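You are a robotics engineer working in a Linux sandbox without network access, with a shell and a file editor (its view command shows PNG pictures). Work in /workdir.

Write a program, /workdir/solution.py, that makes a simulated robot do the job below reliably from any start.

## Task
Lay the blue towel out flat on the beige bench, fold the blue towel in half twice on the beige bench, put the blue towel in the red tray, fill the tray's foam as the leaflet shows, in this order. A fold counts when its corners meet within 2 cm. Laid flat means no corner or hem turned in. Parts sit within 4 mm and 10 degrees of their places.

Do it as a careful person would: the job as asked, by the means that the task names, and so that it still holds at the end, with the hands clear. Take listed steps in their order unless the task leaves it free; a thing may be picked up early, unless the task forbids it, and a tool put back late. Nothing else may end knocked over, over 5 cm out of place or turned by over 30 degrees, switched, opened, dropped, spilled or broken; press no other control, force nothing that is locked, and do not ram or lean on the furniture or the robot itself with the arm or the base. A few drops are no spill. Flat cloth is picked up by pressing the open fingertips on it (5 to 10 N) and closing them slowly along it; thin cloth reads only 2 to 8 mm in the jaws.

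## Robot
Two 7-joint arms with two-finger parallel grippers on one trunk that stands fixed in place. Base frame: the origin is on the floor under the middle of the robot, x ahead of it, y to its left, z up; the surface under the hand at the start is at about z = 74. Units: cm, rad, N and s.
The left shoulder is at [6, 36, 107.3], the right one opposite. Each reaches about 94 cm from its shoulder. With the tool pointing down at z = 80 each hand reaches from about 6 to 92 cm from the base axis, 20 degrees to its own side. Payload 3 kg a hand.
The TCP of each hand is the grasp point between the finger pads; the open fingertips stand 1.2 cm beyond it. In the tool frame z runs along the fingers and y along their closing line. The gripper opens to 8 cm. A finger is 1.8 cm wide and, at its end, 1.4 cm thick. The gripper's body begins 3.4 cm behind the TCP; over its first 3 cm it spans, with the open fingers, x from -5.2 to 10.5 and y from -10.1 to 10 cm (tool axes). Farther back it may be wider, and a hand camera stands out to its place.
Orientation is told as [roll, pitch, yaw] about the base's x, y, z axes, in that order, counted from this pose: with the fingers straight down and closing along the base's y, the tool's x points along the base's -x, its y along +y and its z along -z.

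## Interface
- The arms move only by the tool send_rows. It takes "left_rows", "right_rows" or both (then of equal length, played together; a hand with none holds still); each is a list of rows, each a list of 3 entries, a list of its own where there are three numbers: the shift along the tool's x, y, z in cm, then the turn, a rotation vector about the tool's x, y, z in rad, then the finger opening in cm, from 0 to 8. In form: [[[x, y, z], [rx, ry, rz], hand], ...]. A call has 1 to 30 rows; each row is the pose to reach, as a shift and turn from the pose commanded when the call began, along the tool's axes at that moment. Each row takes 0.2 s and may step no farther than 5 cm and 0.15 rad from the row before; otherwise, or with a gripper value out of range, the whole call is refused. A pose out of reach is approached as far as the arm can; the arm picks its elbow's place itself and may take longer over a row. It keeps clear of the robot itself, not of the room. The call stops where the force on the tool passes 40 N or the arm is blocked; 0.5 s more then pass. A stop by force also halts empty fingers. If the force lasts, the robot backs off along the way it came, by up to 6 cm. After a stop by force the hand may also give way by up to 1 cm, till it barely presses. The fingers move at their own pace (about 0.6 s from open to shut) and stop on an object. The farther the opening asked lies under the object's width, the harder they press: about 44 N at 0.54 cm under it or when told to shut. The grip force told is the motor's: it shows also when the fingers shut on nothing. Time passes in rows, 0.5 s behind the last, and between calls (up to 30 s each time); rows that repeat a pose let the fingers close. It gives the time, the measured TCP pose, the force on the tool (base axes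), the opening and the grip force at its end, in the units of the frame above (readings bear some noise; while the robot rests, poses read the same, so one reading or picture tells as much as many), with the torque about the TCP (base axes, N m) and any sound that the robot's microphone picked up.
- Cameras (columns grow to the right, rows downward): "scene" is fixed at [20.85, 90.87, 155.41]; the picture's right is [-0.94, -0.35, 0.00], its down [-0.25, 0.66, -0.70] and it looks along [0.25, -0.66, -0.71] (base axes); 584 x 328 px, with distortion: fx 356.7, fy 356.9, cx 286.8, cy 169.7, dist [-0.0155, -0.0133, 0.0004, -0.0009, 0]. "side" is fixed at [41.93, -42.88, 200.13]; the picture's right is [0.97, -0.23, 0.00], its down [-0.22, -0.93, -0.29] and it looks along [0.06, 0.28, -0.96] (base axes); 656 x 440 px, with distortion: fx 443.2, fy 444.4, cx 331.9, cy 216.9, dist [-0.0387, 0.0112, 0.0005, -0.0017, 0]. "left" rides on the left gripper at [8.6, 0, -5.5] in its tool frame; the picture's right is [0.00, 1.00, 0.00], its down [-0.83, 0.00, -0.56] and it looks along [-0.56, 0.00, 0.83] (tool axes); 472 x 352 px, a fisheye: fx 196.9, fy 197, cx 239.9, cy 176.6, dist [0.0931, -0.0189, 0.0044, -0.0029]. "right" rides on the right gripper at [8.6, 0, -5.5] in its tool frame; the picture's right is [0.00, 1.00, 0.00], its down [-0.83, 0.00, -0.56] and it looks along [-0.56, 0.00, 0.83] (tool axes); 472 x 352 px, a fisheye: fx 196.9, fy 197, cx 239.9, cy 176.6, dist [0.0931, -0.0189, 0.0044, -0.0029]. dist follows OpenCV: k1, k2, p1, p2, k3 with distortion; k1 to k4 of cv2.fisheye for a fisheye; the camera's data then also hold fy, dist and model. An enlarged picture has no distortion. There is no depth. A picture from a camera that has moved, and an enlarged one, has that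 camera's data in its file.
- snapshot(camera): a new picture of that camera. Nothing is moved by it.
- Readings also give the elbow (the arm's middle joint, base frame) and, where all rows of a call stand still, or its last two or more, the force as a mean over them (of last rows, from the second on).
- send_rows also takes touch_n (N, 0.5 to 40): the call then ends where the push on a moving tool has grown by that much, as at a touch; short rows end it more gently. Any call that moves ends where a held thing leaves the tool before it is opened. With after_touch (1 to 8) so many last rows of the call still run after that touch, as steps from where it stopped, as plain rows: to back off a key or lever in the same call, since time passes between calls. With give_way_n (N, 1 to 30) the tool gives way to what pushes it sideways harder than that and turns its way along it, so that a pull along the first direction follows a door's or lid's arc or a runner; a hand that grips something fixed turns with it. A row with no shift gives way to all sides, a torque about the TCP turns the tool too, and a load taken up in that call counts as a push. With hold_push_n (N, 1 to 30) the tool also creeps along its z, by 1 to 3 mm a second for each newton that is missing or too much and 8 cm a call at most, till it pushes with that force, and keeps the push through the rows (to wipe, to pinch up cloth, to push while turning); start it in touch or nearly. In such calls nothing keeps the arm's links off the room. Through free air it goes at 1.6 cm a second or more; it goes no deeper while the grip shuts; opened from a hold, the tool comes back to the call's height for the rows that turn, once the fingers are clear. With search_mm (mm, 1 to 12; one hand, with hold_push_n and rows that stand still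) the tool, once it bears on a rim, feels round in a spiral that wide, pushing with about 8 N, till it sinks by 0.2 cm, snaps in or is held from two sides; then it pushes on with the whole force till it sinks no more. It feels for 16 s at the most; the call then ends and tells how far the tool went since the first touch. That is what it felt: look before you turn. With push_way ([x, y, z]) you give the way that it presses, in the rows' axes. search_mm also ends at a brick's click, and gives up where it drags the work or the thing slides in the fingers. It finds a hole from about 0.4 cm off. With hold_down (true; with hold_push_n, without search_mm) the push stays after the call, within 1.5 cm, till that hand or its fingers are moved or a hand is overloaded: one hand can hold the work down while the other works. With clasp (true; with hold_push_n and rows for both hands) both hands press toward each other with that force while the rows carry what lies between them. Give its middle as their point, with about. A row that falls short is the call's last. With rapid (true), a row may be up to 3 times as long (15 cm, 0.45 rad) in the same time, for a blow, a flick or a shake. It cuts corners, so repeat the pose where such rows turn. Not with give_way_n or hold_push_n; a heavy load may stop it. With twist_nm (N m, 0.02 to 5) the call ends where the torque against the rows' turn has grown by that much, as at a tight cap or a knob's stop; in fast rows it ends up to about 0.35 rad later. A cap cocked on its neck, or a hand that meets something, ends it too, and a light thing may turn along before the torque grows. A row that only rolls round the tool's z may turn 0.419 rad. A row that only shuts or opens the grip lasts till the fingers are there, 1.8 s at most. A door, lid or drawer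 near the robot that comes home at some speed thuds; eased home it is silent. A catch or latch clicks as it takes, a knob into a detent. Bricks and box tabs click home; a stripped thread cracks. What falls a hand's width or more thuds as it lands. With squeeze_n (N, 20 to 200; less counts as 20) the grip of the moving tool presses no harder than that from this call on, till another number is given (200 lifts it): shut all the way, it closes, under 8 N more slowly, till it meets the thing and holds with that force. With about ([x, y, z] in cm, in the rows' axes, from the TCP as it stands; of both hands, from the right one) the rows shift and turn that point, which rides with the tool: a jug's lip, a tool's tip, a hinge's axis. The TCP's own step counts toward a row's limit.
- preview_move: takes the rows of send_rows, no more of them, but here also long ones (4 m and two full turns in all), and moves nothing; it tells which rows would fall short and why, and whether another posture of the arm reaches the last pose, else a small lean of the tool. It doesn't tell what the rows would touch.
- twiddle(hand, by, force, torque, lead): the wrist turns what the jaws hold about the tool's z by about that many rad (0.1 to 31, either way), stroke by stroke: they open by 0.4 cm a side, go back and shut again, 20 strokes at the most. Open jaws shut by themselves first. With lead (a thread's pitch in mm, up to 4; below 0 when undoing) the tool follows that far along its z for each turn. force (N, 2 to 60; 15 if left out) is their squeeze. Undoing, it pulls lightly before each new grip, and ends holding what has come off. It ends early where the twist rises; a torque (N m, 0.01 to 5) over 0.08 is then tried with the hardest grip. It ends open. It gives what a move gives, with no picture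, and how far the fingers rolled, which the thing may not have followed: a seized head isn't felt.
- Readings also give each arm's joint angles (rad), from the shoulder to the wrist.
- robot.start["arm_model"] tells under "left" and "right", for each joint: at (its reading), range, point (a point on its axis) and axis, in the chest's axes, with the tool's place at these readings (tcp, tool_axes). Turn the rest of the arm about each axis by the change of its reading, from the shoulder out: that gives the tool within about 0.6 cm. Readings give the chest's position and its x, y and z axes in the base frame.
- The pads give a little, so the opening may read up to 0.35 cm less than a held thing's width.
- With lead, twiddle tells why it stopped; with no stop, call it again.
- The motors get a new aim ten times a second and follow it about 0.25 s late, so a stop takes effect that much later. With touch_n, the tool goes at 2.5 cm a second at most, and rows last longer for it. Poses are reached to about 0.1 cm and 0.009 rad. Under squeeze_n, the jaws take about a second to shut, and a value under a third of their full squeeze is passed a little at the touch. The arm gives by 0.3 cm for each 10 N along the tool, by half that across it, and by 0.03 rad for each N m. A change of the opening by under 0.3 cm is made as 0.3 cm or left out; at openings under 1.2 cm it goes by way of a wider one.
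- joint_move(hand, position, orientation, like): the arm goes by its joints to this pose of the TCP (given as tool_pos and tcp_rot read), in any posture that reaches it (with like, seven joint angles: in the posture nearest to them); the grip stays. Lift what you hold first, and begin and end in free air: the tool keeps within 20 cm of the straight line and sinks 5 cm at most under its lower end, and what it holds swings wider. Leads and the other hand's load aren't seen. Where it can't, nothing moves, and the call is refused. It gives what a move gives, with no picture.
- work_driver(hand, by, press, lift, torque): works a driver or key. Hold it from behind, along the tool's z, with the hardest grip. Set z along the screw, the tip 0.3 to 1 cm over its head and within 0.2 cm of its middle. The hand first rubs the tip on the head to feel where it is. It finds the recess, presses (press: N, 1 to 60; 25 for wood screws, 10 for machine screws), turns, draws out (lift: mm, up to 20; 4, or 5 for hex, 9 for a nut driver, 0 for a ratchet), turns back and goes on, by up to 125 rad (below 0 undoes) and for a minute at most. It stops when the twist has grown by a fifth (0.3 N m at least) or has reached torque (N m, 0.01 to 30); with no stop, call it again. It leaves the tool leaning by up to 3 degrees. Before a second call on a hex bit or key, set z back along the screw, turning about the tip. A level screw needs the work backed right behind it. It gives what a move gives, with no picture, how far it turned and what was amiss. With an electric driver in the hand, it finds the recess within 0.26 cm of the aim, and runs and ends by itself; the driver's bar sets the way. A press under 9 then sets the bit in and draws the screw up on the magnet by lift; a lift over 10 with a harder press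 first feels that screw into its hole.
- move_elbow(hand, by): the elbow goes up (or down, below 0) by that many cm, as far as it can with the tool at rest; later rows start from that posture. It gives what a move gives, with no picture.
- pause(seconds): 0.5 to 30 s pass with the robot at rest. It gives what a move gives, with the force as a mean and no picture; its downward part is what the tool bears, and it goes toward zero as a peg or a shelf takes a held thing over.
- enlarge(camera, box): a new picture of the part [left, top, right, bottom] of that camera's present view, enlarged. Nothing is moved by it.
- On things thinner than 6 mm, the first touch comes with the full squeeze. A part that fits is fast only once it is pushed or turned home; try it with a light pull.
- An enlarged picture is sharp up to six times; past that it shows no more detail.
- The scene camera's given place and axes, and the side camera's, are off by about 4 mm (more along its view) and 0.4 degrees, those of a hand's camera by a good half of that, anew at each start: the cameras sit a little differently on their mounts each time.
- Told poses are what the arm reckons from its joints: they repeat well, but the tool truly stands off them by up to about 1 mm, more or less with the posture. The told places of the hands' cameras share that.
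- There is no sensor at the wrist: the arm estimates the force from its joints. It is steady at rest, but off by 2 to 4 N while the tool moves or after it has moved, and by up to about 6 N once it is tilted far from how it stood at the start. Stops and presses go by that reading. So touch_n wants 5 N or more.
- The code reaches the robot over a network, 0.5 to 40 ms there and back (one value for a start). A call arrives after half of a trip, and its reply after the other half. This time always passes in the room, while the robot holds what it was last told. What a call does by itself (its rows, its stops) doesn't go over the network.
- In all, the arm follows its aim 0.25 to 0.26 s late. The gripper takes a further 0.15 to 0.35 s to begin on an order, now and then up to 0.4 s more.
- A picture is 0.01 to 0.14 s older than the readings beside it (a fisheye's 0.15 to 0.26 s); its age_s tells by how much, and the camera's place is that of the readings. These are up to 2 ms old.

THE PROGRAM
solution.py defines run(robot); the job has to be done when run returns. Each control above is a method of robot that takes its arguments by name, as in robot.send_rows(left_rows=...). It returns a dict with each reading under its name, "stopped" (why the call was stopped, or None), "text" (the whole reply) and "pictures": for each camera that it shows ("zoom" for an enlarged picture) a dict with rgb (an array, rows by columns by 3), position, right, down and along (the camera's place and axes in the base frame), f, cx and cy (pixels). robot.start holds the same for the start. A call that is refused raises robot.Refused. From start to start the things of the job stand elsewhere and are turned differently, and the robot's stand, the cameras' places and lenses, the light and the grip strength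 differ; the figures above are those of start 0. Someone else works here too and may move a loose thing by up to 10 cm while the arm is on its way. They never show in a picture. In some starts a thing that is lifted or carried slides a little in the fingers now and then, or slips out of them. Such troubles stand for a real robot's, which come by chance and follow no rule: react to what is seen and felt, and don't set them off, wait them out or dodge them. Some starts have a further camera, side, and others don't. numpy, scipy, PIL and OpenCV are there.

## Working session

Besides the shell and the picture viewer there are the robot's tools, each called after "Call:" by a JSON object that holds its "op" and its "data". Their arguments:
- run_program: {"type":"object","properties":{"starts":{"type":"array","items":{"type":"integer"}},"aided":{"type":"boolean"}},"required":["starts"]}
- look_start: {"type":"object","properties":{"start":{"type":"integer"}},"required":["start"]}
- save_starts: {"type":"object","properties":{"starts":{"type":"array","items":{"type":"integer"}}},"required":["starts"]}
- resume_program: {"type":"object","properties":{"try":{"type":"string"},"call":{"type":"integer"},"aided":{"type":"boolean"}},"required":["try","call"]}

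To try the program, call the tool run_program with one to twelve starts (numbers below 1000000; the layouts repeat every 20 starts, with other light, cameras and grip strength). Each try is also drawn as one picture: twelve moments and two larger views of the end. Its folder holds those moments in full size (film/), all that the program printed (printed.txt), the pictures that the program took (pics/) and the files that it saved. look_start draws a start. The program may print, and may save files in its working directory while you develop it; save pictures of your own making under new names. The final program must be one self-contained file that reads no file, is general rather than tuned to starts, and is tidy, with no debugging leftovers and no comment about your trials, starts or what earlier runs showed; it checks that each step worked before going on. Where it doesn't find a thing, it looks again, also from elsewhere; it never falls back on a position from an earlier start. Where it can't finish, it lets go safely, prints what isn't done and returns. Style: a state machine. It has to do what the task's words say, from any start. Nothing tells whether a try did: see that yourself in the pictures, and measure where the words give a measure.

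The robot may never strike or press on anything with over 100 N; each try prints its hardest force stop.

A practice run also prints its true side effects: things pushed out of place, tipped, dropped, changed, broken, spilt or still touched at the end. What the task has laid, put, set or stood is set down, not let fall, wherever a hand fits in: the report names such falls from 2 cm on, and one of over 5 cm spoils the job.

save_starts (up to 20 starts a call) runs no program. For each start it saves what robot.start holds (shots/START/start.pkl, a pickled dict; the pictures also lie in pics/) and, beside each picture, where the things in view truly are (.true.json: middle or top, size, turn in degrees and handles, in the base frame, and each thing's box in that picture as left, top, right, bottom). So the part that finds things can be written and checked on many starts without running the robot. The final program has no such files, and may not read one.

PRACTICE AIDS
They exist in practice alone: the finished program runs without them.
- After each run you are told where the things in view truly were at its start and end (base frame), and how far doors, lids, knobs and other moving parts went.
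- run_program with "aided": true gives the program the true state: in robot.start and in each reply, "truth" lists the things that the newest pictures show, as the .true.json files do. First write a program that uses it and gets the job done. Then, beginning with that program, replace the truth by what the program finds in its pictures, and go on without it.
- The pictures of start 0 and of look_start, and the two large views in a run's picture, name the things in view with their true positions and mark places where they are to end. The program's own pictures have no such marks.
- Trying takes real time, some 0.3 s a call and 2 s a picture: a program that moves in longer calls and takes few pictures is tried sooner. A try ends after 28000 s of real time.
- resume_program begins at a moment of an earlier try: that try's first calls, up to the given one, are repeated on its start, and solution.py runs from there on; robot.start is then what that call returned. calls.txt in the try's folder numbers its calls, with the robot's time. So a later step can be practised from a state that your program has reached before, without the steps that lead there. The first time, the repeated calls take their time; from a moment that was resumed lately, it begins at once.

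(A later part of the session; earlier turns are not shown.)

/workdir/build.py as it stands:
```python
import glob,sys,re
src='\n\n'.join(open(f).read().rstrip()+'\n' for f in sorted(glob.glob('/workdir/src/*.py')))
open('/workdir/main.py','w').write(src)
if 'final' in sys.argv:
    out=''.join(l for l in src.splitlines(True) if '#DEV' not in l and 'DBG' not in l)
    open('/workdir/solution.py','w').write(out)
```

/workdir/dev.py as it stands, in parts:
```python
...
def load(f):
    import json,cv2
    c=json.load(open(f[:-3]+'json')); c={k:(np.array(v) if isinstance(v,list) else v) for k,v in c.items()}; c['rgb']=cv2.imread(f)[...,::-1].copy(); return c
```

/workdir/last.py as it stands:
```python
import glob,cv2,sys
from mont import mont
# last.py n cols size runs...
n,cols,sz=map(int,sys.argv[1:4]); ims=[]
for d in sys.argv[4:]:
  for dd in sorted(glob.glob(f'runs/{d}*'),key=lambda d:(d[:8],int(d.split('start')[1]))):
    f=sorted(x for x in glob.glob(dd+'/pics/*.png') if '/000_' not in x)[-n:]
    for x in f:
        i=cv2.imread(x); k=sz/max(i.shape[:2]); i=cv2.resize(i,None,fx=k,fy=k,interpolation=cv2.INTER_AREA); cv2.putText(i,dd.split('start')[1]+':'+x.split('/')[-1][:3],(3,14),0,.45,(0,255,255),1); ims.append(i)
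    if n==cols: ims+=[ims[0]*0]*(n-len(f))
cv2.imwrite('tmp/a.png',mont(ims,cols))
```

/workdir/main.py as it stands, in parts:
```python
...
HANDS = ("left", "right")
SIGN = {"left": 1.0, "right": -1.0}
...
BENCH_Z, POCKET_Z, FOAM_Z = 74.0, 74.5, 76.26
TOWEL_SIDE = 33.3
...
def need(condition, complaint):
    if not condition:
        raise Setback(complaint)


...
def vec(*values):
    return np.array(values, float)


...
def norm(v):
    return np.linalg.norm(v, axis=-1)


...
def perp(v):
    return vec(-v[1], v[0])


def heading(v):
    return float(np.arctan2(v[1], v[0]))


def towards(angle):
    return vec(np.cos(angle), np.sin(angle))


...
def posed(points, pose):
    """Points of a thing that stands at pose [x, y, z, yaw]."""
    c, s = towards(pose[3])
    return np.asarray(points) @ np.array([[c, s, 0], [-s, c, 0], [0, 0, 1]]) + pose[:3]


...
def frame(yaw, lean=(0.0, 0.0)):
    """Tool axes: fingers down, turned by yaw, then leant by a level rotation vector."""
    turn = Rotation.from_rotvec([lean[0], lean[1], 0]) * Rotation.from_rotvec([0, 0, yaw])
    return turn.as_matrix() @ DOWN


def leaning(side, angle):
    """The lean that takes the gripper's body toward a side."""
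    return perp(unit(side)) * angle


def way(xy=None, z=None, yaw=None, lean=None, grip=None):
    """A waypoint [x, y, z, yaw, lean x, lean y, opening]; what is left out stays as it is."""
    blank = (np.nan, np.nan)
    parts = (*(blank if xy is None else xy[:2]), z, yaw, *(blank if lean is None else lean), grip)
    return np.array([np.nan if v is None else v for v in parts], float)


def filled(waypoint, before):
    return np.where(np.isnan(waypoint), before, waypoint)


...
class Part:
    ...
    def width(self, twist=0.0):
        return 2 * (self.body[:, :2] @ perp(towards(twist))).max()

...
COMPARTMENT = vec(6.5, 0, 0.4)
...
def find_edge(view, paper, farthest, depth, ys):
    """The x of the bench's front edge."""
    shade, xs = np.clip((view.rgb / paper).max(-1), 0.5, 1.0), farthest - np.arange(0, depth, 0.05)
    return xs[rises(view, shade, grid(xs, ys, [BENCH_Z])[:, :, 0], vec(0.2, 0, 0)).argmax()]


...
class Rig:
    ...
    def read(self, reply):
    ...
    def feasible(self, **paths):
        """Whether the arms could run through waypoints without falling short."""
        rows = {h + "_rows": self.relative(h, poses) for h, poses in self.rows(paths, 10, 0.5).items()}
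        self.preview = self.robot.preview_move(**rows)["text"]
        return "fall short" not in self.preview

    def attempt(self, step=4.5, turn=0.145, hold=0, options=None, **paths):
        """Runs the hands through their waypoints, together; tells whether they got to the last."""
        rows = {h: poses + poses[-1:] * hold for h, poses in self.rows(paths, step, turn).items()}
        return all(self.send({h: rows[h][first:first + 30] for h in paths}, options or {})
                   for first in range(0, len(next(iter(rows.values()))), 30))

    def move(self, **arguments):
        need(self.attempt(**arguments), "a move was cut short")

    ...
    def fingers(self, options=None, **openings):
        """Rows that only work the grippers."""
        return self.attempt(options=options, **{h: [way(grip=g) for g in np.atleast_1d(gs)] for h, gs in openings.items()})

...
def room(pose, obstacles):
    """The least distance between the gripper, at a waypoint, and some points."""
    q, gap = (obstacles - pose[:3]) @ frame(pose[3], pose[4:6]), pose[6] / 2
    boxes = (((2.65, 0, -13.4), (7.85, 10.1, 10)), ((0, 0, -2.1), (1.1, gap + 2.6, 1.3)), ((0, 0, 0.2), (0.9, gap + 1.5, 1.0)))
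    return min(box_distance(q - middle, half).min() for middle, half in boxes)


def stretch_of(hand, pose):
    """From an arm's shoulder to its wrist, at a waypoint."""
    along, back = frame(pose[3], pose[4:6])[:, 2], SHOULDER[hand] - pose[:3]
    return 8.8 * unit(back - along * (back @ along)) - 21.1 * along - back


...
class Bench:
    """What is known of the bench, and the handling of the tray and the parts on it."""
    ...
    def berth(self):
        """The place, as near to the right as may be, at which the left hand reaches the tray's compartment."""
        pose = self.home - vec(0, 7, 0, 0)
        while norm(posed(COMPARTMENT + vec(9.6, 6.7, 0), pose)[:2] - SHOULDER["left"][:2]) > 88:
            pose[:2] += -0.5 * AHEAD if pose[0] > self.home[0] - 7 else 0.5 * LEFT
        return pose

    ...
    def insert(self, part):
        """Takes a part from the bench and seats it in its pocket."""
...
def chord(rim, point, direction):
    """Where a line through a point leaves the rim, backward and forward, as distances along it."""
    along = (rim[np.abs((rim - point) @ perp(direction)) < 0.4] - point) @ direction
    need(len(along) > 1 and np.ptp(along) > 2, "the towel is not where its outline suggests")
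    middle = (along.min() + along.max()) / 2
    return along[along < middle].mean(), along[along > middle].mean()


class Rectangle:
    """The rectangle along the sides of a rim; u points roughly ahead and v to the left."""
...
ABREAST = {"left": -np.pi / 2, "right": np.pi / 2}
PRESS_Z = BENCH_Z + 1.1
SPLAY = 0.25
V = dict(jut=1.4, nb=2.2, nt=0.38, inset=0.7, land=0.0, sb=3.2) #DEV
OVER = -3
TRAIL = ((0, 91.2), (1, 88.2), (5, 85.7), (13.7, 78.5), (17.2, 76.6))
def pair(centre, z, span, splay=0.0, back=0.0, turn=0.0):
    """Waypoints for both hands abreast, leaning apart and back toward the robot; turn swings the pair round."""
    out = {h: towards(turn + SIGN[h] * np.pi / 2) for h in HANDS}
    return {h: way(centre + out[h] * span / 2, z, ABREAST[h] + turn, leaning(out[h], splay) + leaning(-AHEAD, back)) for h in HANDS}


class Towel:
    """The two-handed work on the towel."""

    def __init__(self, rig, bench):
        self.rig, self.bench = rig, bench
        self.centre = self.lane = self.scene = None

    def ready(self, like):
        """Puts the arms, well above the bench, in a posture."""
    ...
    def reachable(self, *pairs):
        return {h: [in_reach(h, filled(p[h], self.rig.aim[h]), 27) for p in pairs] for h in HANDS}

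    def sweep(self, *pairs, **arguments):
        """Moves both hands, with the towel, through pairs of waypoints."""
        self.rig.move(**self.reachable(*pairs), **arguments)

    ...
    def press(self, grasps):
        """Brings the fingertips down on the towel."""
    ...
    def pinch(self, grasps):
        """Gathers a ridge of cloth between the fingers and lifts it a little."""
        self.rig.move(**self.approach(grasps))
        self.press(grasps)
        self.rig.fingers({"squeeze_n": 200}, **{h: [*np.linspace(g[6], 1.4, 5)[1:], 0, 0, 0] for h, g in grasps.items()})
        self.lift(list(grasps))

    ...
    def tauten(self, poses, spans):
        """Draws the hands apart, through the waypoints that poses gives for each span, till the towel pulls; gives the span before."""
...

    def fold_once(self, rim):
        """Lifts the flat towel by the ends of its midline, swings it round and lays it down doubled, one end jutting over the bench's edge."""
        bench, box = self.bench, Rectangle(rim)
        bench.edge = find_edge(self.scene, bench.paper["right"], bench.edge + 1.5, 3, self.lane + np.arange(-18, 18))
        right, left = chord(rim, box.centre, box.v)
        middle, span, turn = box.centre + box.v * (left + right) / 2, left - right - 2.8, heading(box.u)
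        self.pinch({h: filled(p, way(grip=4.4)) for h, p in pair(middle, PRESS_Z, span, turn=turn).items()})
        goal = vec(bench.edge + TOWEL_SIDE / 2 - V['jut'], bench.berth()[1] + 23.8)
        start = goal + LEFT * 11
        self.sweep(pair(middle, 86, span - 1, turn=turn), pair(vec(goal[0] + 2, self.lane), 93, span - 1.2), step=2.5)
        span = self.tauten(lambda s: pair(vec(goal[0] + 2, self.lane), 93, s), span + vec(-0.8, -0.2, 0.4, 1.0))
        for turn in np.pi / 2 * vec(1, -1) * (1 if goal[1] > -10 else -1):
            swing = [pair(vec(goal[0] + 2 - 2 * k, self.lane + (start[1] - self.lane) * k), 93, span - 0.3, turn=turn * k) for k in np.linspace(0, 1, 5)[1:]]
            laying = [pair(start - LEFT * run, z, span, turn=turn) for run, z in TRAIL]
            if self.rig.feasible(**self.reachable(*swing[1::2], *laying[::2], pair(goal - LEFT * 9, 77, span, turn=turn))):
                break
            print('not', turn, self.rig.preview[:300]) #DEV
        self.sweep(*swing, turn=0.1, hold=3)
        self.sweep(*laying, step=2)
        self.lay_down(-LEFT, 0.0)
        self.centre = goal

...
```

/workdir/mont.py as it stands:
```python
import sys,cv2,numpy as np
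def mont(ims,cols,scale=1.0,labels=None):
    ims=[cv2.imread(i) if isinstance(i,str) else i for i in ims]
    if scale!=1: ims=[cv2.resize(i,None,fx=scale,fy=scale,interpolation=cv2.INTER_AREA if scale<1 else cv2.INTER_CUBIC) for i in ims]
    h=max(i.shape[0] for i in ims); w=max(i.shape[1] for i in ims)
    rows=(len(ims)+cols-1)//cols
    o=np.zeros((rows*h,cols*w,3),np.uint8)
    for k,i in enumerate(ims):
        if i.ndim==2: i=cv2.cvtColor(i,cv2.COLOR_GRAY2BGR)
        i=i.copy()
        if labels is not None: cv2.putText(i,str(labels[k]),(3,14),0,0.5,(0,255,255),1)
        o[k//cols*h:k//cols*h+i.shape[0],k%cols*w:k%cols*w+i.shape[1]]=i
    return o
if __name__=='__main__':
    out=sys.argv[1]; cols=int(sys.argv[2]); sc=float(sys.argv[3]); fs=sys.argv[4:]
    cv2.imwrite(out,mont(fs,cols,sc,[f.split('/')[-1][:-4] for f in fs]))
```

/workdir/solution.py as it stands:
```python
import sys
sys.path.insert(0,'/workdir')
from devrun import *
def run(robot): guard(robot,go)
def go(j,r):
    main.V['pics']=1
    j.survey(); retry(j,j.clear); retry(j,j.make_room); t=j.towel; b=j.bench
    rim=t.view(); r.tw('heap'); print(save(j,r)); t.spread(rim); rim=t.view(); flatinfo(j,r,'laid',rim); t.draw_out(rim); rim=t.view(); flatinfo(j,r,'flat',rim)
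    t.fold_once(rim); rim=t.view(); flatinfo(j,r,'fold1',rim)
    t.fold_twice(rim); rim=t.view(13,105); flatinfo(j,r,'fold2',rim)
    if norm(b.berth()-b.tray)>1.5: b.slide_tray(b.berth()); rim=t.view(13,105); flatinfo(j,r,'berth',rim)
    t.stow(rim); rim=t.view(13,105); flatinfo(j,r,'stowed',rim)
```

```bash
cd /workdir; for n in 171 173 178; do tail -3 runs/058_start$n/calls.log | cut -c1-560; echo; done; sed -n 67,73p runs/058_start171/calls.log | cut -c1-400; ls runs/058_start164/pics/*.png | tail -16; python last.py 13 5 380 058_start164
```

```text
85 send_rows  t154.0 |r6 [50.23,-15.48,107.92] [-0.01,0.31,-0.0] w7.96 F[0.9,-0.7,-1.1] q[-1.5,0.0,2.0,2.0,0.1,1.4,0.4]
86 enlarge camera=right box=[142,27,337,218]
87 send_rows  t157.7 |l19 [29.08,-8.4,81.7] [0.39,-0.25,-1.61] w3.56 F[-0.9,0.3,0.6] q[-1.2,-0.5,2.3,2.6,-0.4,-0.2,0.1] |r19 [28.84,-22.42,81.99] [0.14,0.07,1.58] w3.52 F[-0.8,-0.2,-0.5] q[-1.5,0.3,1.7,3.0,-0.7,0.5,-0.6] !! right hand out of reach,approached as far as the arm can: row 15 (row 15: the arm would meet the robot's body; short by 0.6 cm and 0.07 rad)

76 enlarge camera=right box=[143,28,336,218]
77 send_rows  t143.2 |l16 [34.19,-4.08,76.78] [0.39,-0.25,-1.62] w3.48 F[1.9,-0.3,0.2] q[-1.5,-0.7,2.4,2.5,-0.5,-0.4,0.1] |r16 [46.17,-18.23,76.93] [-0.39,-0.24,1.62] w3.55 F[-0.4,-1.8,-2.5] q[-1.0,1.0,1.1,2.5,-2.2,0.6,0.2]
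78 send_rows  t144.2 |l1 [34.21,-4.15,75.7] [0.39,-0.25,-1.62] w3.48 F[-0.1,-0.7,-0.2] q[-1.5,-0.7,2.4,2.5,-0.5,-0.4,0.1] |r1 [46.1,-18.22,76.63] [-0.38,-0.24,1.62] w3.54 F[0.6,-2.4,0.8] q[-1.0,1.0,1.0,2.5,-2.2,0.6,0.2] !! stopped in row 1 (right hand): the force on the tool passed its limit at 40 N (the readings are from after the stop); the commanded pose is now the measured one

105 send_rows  t193.1 |r23 [45.22,-2.35,108.33] [-0.0,0.3,-0.0] w7.99 F[-1.0,-1.4,-0.7] q[-0.7,0.2,1.4,2.0,-0.0,1.4,0.8]
106 enlarge camera=right box=[144,27,338,217]
107 send_rows  t196.2 |l19 [24.7,7.24,90.89] [0.17,0.09,-1.54] w3.53 F[2.2,-1.1,0.5] q[-0.9,0.9,1.8,2.8,-1.2,1.2,0.4] |r19 [24.2,-8.62,90.7] [-0.09,0.2,1.48] w3.53 F[0.8,-0.8,-0.7] q[-1.1,0.5,2.1,2.8,-0.8,0.9,0.1] !! left hand out of reach,approached as far as the arm can: row 12 (row 12: the arm would meet the other arm; short by 2.6 cm and 0.035 rad) / right hand out of reach,approached as far as the arm can: row 12 (row 12: the arm would meet the other arm; short by 1.2 cm and 0.07 rad)

67 send_rows  t113.3 |l16 [49.15,0.28,77.09] [0.0,0.0,-1.58] w4.39 F[0.8,-0.6,-0.4] q[-0.3,1.0,1.0,2.0,-1.3,0.9,-0.1] |r16 [48.9,-29.98,77.14] [0.0,-0.0,1.56] w4.37 F[0.3,0.2,-0.7] q[-1.0,0.7,0.9,2.5,-1.2,0.6,-0.6]
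68 send_rows  t114.0 |l1 [49.16,0.34,75.97] [0.0,0.0,-1.58] w4.39 F[0.6,-0.1,-0.8] q[-0.3,1.1,1.0,2.0,-1.3,0.9,-0.1] |r1 [48.93,-30.01,76.03] [0.0,-0.0,1.56] w4.37 F[1.6,-0.4,-1.6] q[-1.0,0.7,0.9,2.5,-1.3,0.6,-0.5]
69 send_rows  t116.3 |l5 [49.17,0.36,75.41] [0.0,0.0,-1.58] w4.39 F[-0.1,-0.3,0.3] q[-0.3,1.1,1.0,2.0,-1.3,0.9,-0.1] |r5 [48.91,-30.14,75.44] [0.0,-0.0,1.56] w4.37 F[-1.3,-0.1,2.0] q[-1.0,0.7,0.9,2.4,-1.3,0.6,-0.5] !! stopped in row 5 (right hand): the force on the tool passed its limit at 40 N (the readings are from after the stop); the commanded pose is now the measured one
70 send_rows  t117.7 |l3 [49.15,0.38,75.42] [0.0,0.0,-1.58] w4.39 F[-0.3,-0.4,-0.1] q[-0.3,1.1,1.0,2.0,-1.3,0.9,-0.1] |r3 [49.06,-30.05,75.45] [0.0,0.0,1.57] w4.37 F[0.7,-1.5,1.7] q[-1.0,0.7,0.9,2.4,-1.3,0.6,-0.5] !! stopped in row 3 (right hand): the force on the tool passed its limit at 40 N (the readings are from after the stop); the commanded pose is now the measured one
71 send_rows  t119.2 |l3 [49.19,0.39,75.41] [0.0,0.0,-1.58] w4.39 F[0.0,-0.4,0.0] q[-0.3,1.1,1.0,2.0,-1.3,0.9,-0.1] |r3 [49.02,-30.06,75.43] [0.0,0.0,1.57] w4.39 F[0.1,-0.9,3.6] q[-1.0,0.7,0.9,2.4,-1.3,0.6,-0.5] !! stopped in row 3 (right hand): the force on the tool passed its limit at 40 N (the readings are from after the stop); the commanded pose is now the measured one
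72 send_rows squeeze_n=200 t128.3 |l7 [49.18,0.38,75.43] [0.0,0.0,-1.58] w0.28 F[0.2,-0.5,-0.8] q[-0.3,1.1,1.0,2.0,-1.3,0.9,-0.1] |r7 [49.09,-30.04,75.44] [0.0,0.0,1.57] w0.3 F[-0.3,-1.5,1.6] q[-1.0,0.7,0.9,2.4,-1.3,0.6,-0.5]
73 send_rows  t129.6 |l4 [49.23,0.43,78.44] [0.0,0.0,-1.58] w0.28 F[0.4,-1.0,-1.2] q[-0.4,1.0,1.0,2.1,-1.2,0.9,-0.2] |r4 [49.09,-29.99,78.44] [0.0,0.0,1.57] w0.3 F[-1.3,0.1,-2.5] q[-1.0,0.7,1.0,2.5,-1.2,0.6,-0.6]
runs/058_start164/pics/079_zoom.png
runs/058_start164/pics/104_zoom.png
runs/058_start164/pics/113_zoom.png
runs/058_start164/pics/134_zoom.png
runs/058_start164/pics/139_zoom.png
runs/058_start164/pics/143_zoom.png
runs/058_start164/pics/147_zoom.png
runs/058_start164/pics/149_zoom.png
runs/058_start164/pics/152_zoom.png
runs/058_start164/pics/163_zoom.png
runs/058_start164/pics/166_zoom.png
runs/058_start164/pics/170_zoom.png
runs/058_start164/pics/175_zoom.png
runs/058_start164/pics/186_zoom.png
runs/058_start164/pics/188_zoom.png
runs/058_start164/pics/191_zoom.png
```

View /workdir/tmp/a.png

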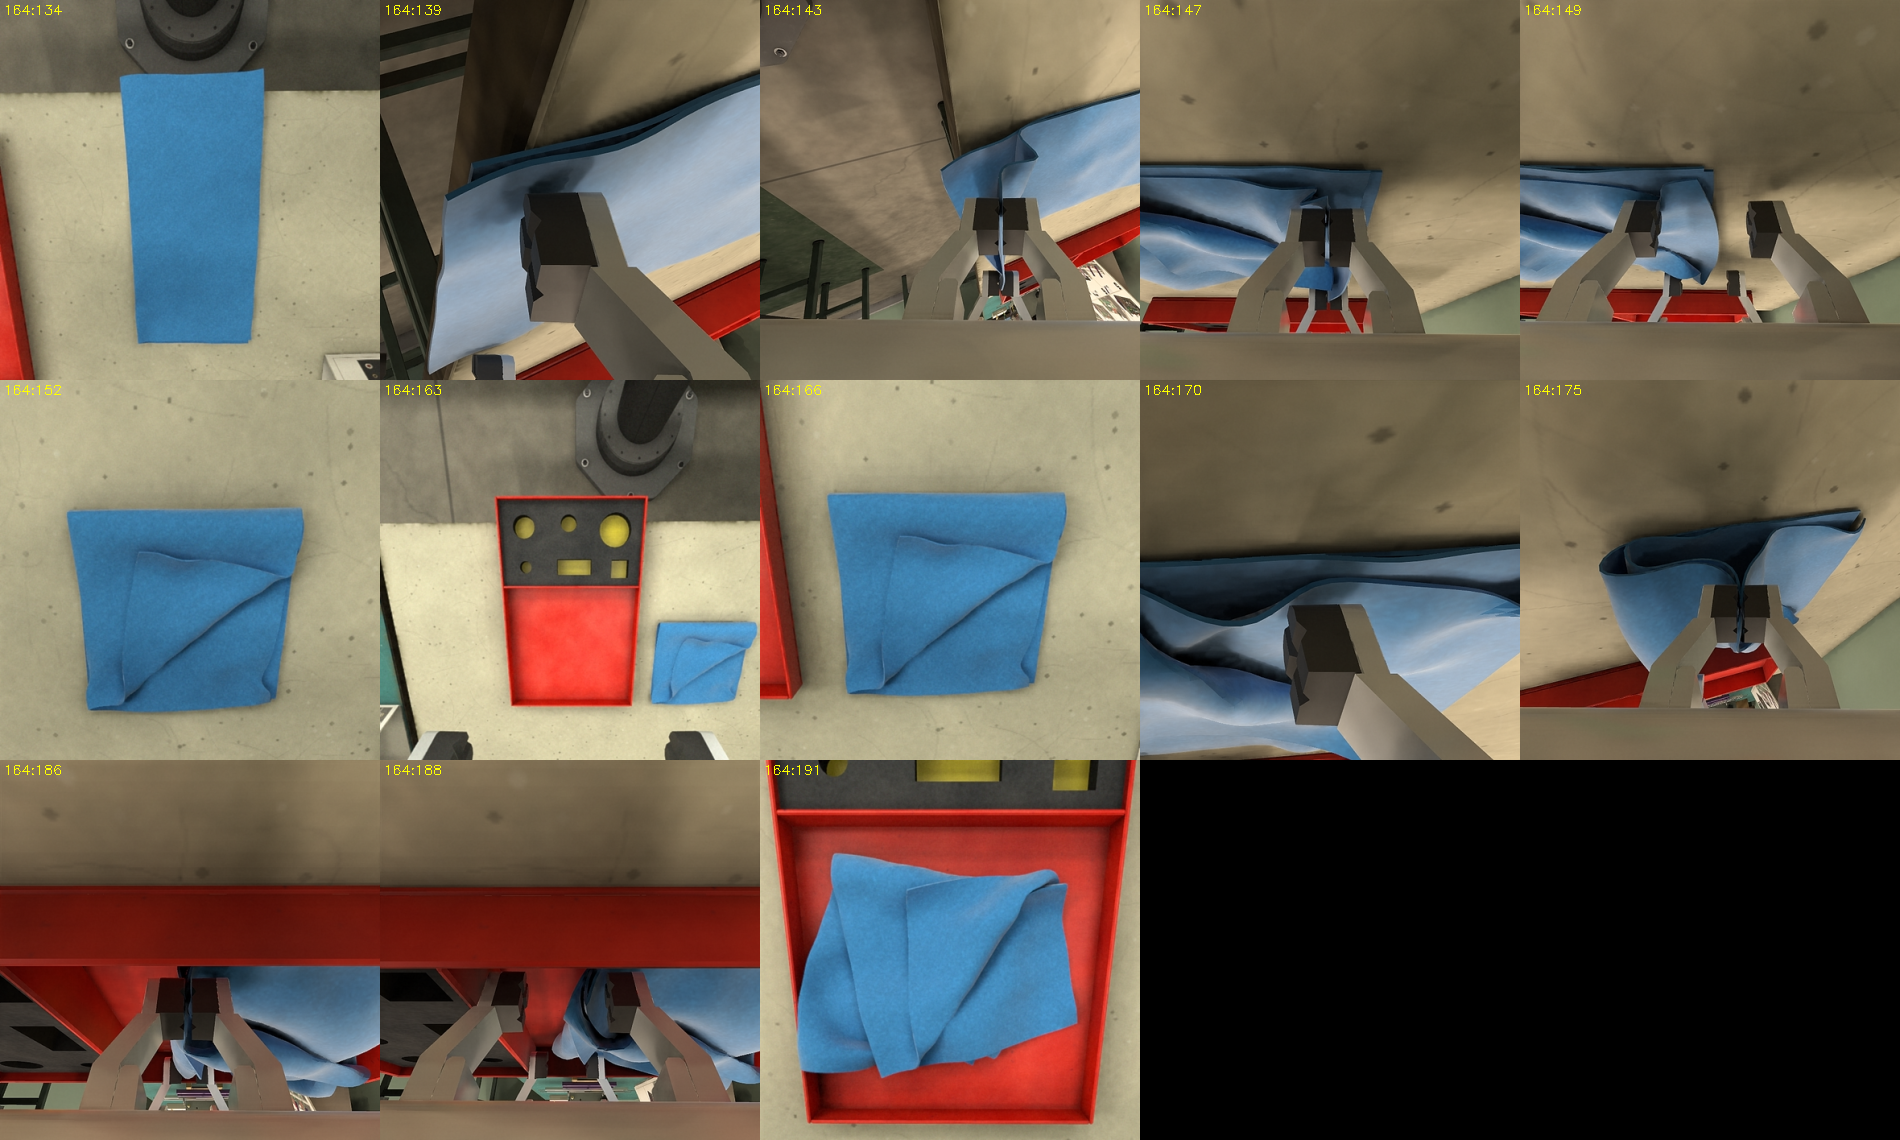

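```bash
cd /workdir; cp src/4_towel.py tmp/4_towel_nipsquare.py; python - <<'E'
s=open('src/4_towel.py').read()
i=s.index('    def fold_once(self')
s=s[:i]+'''    def strip_place(self):
        """The middle and heading for the doubled towel, so that one corner juts over the bench's edge and the hands have room at both ends."""
        bench = self.bench
        side, obstacles, options = bench.berth()[1] + 11.5, bench.obstacles(), []
        for y, turn in product(side + np.arange(10, 30), np.arange(-0.55, -0.2, 0.05)):
            u, v = towards(turn), perp(towards(turn))
            end = vec(bench.edge - V['jut'] + turn, y) + v * TOWEL_SIDE / 4
            grips = {h: pinning(h, vec(*(end + u * 2.5 + SIGN[h] * v * 7.6), BENCH_Z), turn, TILTS[h], 2) for h in HANDS}
            margins = (*((norm(stretch_of(h, grips[h])) - 24) / 2 for h in HANDS), y + TOWEL_SIDE * u[1] - side - 1,
                       room(pair(end + u * 31, 77, 13.4, SPLAY, turn=turn)["left"], obstacles))
            options.append((min(*margins, 2) - abs(turn + 0.35) - 0.01 * y, end + u * TOWEL_SIDE / 2, turn, margins))
        print('  place', np.round(max(options, key=lambda option: option[0])[3], 1)) #DEV
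        return max(options, key=lambda option: option[0])[1:3]

    def fold_once(self, rim):
        """Lifts the flat towel by the ends of its midline, swings it round and lays it down doubled, moving to the left."""
        bench, box = self.bench, Rectangle(rim)
        bench.edge = find_edge(self.scene, bench.paper["right"], bench.edge + 1.5, 3, self.lane + np.arange(-18, 18))
        right, left = chord(rim, box.centre, box.v)
        middle, span, turn = box.centre + box.v * (left + right) / 2, left - right - 2.8, heading(box.u)
        goal, slant = self.strip_place()
        self.pinch({h: filled(p, way(grip=4.4)) for h, p in pair(middle, PRESS_Z, span, turn=turn).items()})
        self.sweep(pair(middle, 86, span - 1, turn=turn), pair(middle, 93, span - 1.2), step=2.5)
        span = self.tauten(lambda s: pair(middle, 93, s), span + vec(-0.8, -0.2, 0.4, 1.0))
        forward = perp(towards(slant))
        start = goal - forward * 11
        for turn in slant + np.pi / 2 * vec(1, -1) * (1 if goal[1] < -2 else -1):
            swing = [pair(middle + (start - middle) * k, 93, span - 0.3, turn=turn * k) for k in np.linspace(0, 1, 7)[1:]]
            laying = [pair(start + forward * run, z, span, turn=turn) for run, z in TRAIL]
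            if self.rig.feasible(**self.reachable(*swing[1::2], *laying[::2], pair(goal + forward * 9, 77, span, turn=turn))):
                break
            print('not', turn, self.rig.preview[:300]) #DEV
        self.sweep(*swing, turn=0.1, hold=3)
        self.sweep(*laying, step=2)
        self.lay_down(forward, 0.0)
        self.centre = goal

    def lay_down(self, forward, thickness, opening=4.0):
        """Lowers the held cloth and opens the leading fingers."""
        rig = self.rig
        rig.attempt(step=0.3, **{h: way(z=PRESS_Z + 0.55 + thickness + 0.7 * norm(rig.aim[h][4:6])) for h in HANDS})
        if V.get('pics') and thickness: rig.robot.enlarge(camera='right', box=[110, 100, 370, 270]); rig.robot.tw('down') #DEV
        rig.attempt(hold=1, **{h: [way(rig.aim[h][:2] + forward * gap / 2, grip=gap) for gap in np.linspace(0.2, 1, 5) * opening] for h in HANDS})

    def scoop(self, rim, bites, tilts, thickness):
        """Takes every layer of the near end at both corners: one finger of each hand pins it and the other pushes it against that."""
        rig, box = self.rig, Rectangle(rim)
        turn, end = heading(box.u), box.centre - box.u * (box.size[0] / 2 - 3)
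        sides = dict(zip(HANDS[::-1], chord(rim, end, box.v)))
        pins = {}
        for hand, aside in sides.items():
            hem = chord(rim, end + box.v * (aside - SIGN[hand] * 2.3), box.u)[0]
            pins[hand] = vec(*(end + box.u * (hem + bites[hand]) + box.v * (aside - SIGN[hand] * V['inset'])), BENCH_Z + thickness)

        def poses(hand, shares, up):
            gaps = [1.3 + bites[hand] * share for share in shares]
            return [pinning(hand, pins[hand] + vec(0, 0, up), turn, tilts[hand] or 1.05 * thickness / (gap + 1.4), gap) for gap in gaps]

        hover = {h: poses(h, [1], 3)[0] for h in HANDS}
        rig.move(**{h: [filled(way(p[:2] + box.u * 12 + SIGN[h] * box.v * 3, 90, lean=leaning(SIGN[h] * box.v, SPLAY)), p), p] for h, p in hover.items()})
        self.press({h: poses(h, [1], -0.25)[0] for h in HANDS})
        if V.get('pics'): rig.robot.enlarge(camera='right', box=[110, 100, 370, 270]) #DEV
        rig.attempt(options={"squeeze_n": 200}, **{h: poses(h, np.linspace(1, 0, 6)[1:], -0.25) + [filled(way(grip=0), poses(h, [-0.2], up)[0])
                                                                                                   for up in (-0.1, 0, 0.1, 0.2)] for h in HANDS})
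        rig.fingers(left=0, right=0)
        rig.attempt(step=1.0, **{h: way(rig.aim[h][:2] + box.u * 1.5, BENCH_Z + 4.5) for h in HANDS})
        print(' scooped', [rig.width[h] for h in HANDS]) #DEV
        if V.get('pics'): rig.robot.enlarge(camera='right', box=[110, 100, 370, 270]); rig.robot.tw('lifted') #DEV
        need(min(rig.width.values()) > 0.12, "a hand missed the towel")
        return sides["left"] - sides["right"] - 2 * V['inset'] - 1.4

    def fold_twice(self, rim):
        """Carries the jutting end of the doubled towel over onto its far end."""
        box, bites = Rectangle(rim), {"left": V['lb'], "right": V['nb']}
        far, turn = box.centre + box.u * box.size[0] / 2, heading(box.u)
        print('  jut %.2f' % (self.bench.edge - rim[:, 0].min()), 'edge %.2f' % (self.bench.edge - self.rig.robot.edge)) #DEV
        span = self.scoop(rim, bites, TILTS, 0.26)
        end = far + box.v * np.mean(chord(rim, far - box.u * 2.5, box.v))
        arc = ((21, 84.2), (14.2, 88.4), (10, 87.3), (5.7, 84), (1.5, 79.2), (0, 77.4))
        self.sweep(*({h: pair(end - box.u * (short + bites[h]), z, span, SPLAY, turn=turn)[h] for h in HANDS} for short, z in arc), step=1.5)
        self.lay_down(box.u, 0.45)
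        self.centre = box.centre + box.u * 8.3

    # ----- stowing

    def stow(self, rim):
        """Scoops up both ends of the last crease and trails the folded towel into the tray's compartment."""
        box, tray = Rectangle(rim), self.bench.tray
        span = self.scoop(rim, dict.fromkeys(HANDS, V['sb']), dict.fromkeys(HANDS, 0), 0.5)
        goal, u = posed(COMPARTMENT, tray)[:2], towards(tray[3])
        self.sweep(*(pair(box.centre + box.u * ahead, z, span, SPLAY, turn=heading(box.u)) for ahead, z in ((0, 87), (4, 94))), step=2.5)
        self.sweep(pair(goal + u * 5, 94, span - 0.5, SPLAY, turn=tray[3]))
        span = self.tauten(lambda s: pair(goal + u * 5, 94, s, SPLAY, turn=tray[3]), span + vec(-0.5, 0.1, 0.7, 1.3))
        self.sweep(pair(goal + u * 9.6, 92.5, span, SPLAY, turn=tray[3]), step=2, hold=3)
        if V.get('pics'): self.rig.robot.enlarge(camera='right', box=[110, 40, 370, 270]); self.rig.robot.tw('hung') #DEV
        path = ((9.6, 89.8), (8.7, 87.3), (5.2, 85), (-2.3, 79.4), (-5.4, 77.8))
        self.sweep(*(pair(goal + u * ahead, z, span, SPLAY, turn=tray[3]) for ahead, z in path), step=1.5)
        self.lay_down(-u, 0.9, 3.4)
        self.centre = goal
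'''
s=s.replace('class Towel:','''def pinning(hand, pin, turn, tilt, gap):
    """The waypoint, one of a pair abreast, at which the far finger's tip rests on a point; tilt lowers the near finger."""
    u = towards(turn)
    yaw, lean = ABREAST[hand] + turn, leaning(SIGN[hand] * perp(u), SPLAY) + leaning(-u, tilt)
    place = pin - frame(yaw, lean) @ vec(0.9, SIGN[hand] * gap / 2, 1.2)
    return way(place, place[2], yaw, lean, gap)


class Towel:''')
i=s.index('V = dict('); k=s.index('OVER = -3'); s=s[:i]+"V = dict(jut=1.5, nb=3.0, lb=2.3, inset=0.8, sb=3.2) #DEV\nTILTS = {\"left\": 0, \"right\": 0.33}\n"+s[k:]
open('src/4_towel.py','w').write(s)
E
python build.py; cat > tmp/t_place.py <<'E'
import sys,pickle; sys.path.insert(0,'/workdir')
from main import *
np.set_printoptions(precision=1,suppress=True)
T=pickle.load(open('/workdir/data/truth.pkl','rb'))
for n in range(20):
    t=T[n]; b=Bench(None); b.edge=t['beige bench_top']['top'][0]-24.4; b.home=vec(*t['red tray']['centre'][:2],74,0); b.tray=b.home-vec(0,7,0,0)
    L=t['leaflet']; yaw=np.radians(L['yaw']+90); c=vec(*L['centre'][:2]); b.leaflet=vec(*(c-towards(yaw)*6.6-perp(towards(yaw))*21),74,yaw)
    tw=Towel(None,b); print(n,b.edge+.6,b.home[1]+11.5,b.berth()[:2]-b.home[:2],b.leaflet[:2]-[b.edge,b.home[1]+11.5],end=''); g,s=tw.strip_place(); print('      ',g,round(s,2))
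E
python tmp/t_place.py | paste - -
```

```text
0 35.900000000000006 -22.5 [-7. -1.] [33.9 35. ]  place [6.7 2.8 2.6 3.7]	       [51.9 -6.4] -0.35
1 36.0 -17.5 [-7. -6.] [34.2 37.4]  place [ 6.7  2.8  2.6 10.7]	       [52.  -6.4] -0.35
2 41.0 -12.5 [-7. -6.] [34.4 38. ]  place [ 7.5  5.9  2.6 11.4]	       [57.  -1.4] -0.35
3 46.0 -12.5 [-7.  -0.5] [32.9 35.3]  place [8.6 9.3 2.6 3.3]	       [62.   4.1] -0.35
4 45.900000000000006 -17.5 [-7.   4.5] [34.5 37. ]  place [ 9.4 10.8  2.   2.4]	       [61.9  5.3] -0.5
5 30.900000000000006 -22.5 [-7.  -5.5] [32.4 37.8]  place [4.1 2.3 9.6 3.1]	       [46.9 -3.9] -0.35
6 30.900000000000006 -12.5 [ 0. -7.] [34.4 35.7]  place [ 3.7  2.8  2.6 11.1]	       [46.9 -2.4] -0.35
7 35.900000000000006 -22.5 [-7. -1.] [34.4 37.3]  place [6.7 2.8 2.6 6.1]	       [51.9 -6.4] -0.35
8 26.0 -12.5 [ 0. -7.] [32.2 38.6]  place [ 2.   2.3  2.  11.1]	       [42.1 -2.3] -0.4
9 35.900000000000006 -22.5 [-7. -1.] [34.5 38. ]  place [6.7 2.8 2.6 6.8]	       [51.9 -6.4] -0.35
10 35.900000000000006 -22.5 [-7. -1.] [33.9 33.6]  place [6.7 2.8 2.6 2.5]	       [51.9 -6.4] -0.35
11 30.900000000000006 -27.5 [-7.  -0.5] [34.5 38. ]  place [4.8 2.  7.  2.5]	       [47.  -5.8] -0.4
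12 40.900000000000006 -22.5 [-7.  4.] [34.5 38. ]  place [7.4 5.8 2.6 2.1]	       [56.9 -1.4] -0.35
13 35.900000000000006 -27.5 [-7.  4.] [32.5 38.4]  place [6.8 3.1 2.  2. ]	       [52.  -6.3] -0.4
14 36.0 -17.5 [-7. -6.] [34.7 32.8]  place [6.7 2.8 2.6 6.8]	       [52.  -6.4] -0.35
15 36.0 -7.5 [ 0. -7.] [31.2 32.7]  place [4.5 5.9 2.6 6.4]	       [52.   2.6] -0.35
16 41.0 -12.5 [-7. -6.] [34.5 36.7]  place [ 7.5  5.9  2.6 10.2]	       [57.  -1.4] -0.35
17 26.0 -12.5 [ 0. -7.] [34.6 35.7]  place [ 2.   2.3  2.  11.1]	       [42.1 -2.3] -0.4
18 25.900000000000006 -7.5 [ 0. -7.] [34.6 34.3]  place [ 0.9  2.5  1.2 10. ]	       [41.9  0.5] -0.3
19 41.0 -17.5 [-7. -1.] [33.4 34.3]  place [7.5 5.9 2.6 2.9]	       [57.  -1.4] -0.35
```

```bash
cd /workdir; ls; wc -l src/*; cat solution.py; cat devrun.py
```

```text
__pycache__
build.py
core.py
data
dev.py
devrun.py
exp.py
heapshow.py
kin.py
last.py
lg.sh
lib.py
main.py
mont.py
pics
runs
shots
show.py
solution.py
src
start0
t_col.py
t_corner.py
t_foam.py
t_part.py
tmp
  160 src/0_base.py
  165 src/1_see.py
  146 src/2_rig.py
  287 src/3_parts.py
  368 src/4_towel.py
   35 src/5_job.py
 1161 total
import sys
sys.path.insert(0,'/workdir')
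from devrun import *
def run(robot): guard(robot,go)
def go(j,r):
    main.V['pics']=1
    j.survey(); retry(j,j.clear); retry(j,j.make_room); t=j.towel; b=j.bench
    rim=t.view(); r.tw('heap'); print(save(j,r)); t.spread(rim); rim=t.view(); flatinfo(j,r,'laid',rim); t.draw_out(rim); rim=t.view(); flatinfo(j,r,'flat',rim)
    t.fold_once(rim); rim=t.view(); flatinfo(j,r,'fold1',rim)
    t.fold_twice(rim); rim=t.view(13,105); flatinfo(j,r,'fold2',rim)
    if norm(b.berth()-b.tray)>1.5: b.slide_tray(b.berth()); rim=t.view(13,105); flatinfo(j,r,'berth',rim)
    t.stow(rim); rim=t.view(13,105); flatinfo(j,r,'stowed',rim)
import sys,traceback,pickle,os
import main
from main import *
from dev import Spy
def guard(robot,go):
    r=Spy(robot)
    try:
        j=Job(r); j.r=r; go(j,r)
    except Setback as e: print('ABORT',e)
    except Exception: print(traceback.format_exc())
def save(j,r):
    b,t=j.bench,j.towel
    S=dict(aim={h:a.copy() for h,a in j.rig.aim.items()},trim=j.rig.trim,mount=j.rig.mount,bench={k:v for k,v in vars(b).items() if k not in('rig','parts','seated')},parts={p.name:q for p,q in b.parts.items()},seated=[p.name for p in b.seated],towel=dict(centre=t.centre,lane=t.lane))
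    pickle.dump(S,open('state%d.pkl'%r.n,'wb')); return '@%d t%.0f'%(r.n,r.t)
def restore(j,run,n):
    S=pickle.load(open('/workdir/runs/%s_start%d/state%d.pkl'%(run,j.r.no,n),'rb')); P={p.name:p for p in LEAFLET_ORDER}
    j.rig.aim,j.rig.trim,j.rig.mount=S['aim'],S['trim'],S['mount']; vars(j.bench).update(S['bench']); vars(j.towel).update(S['towel'])
    j.bench.parts={P[k]:q for k,q in S['parts'].items()}; j.bench.seated=[P[k] for k in S['seated']]
def variant(V):
    p='/workdir/tmp/count'; n=int(open(p).read()); open(p,'w').write(str(n+1)); print('variant',n,V[n%len(V)]); return V[n%len(V)]
def flatinfo(j,r,tag,rim):
    R=Rectangle(rim); r.tw(tag); r.keep(tag,(rim,j.towel.scene.rgb.astype(np.uint8),j.towel.scene.origin))
    C=[R.centre+R.u*a*R.size[0]/2+R.v*b*R.size[1]/2 for a,b in((-1,1),(-1,-1),(1,-1),(1,1))]
    print('   F',folds_shown(rim),R.size,'fill %.3f'%(area(rim)/R.size.prod()),'gaps',np.round([norm(rim-c).min() for c in C],1),'c',R.centre-[r.edge,j.towel.lane],'%.2f'%heading(R.u),save(j,r)); return R
def retry(j,f,n=3):
    for k in range(n):
        try: return f()
        except Setback as e:
            print('SETBACK',e)
            if k==n-1: raise
            for h in HANDS: j.rig.fingers(**{h:min(8,max(j.rig.aim[h][6],j.rig.width[h]+1))}); j.rig.attempt(**{h:way(z=max(88,j.rig.aim[h][2]))})
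```

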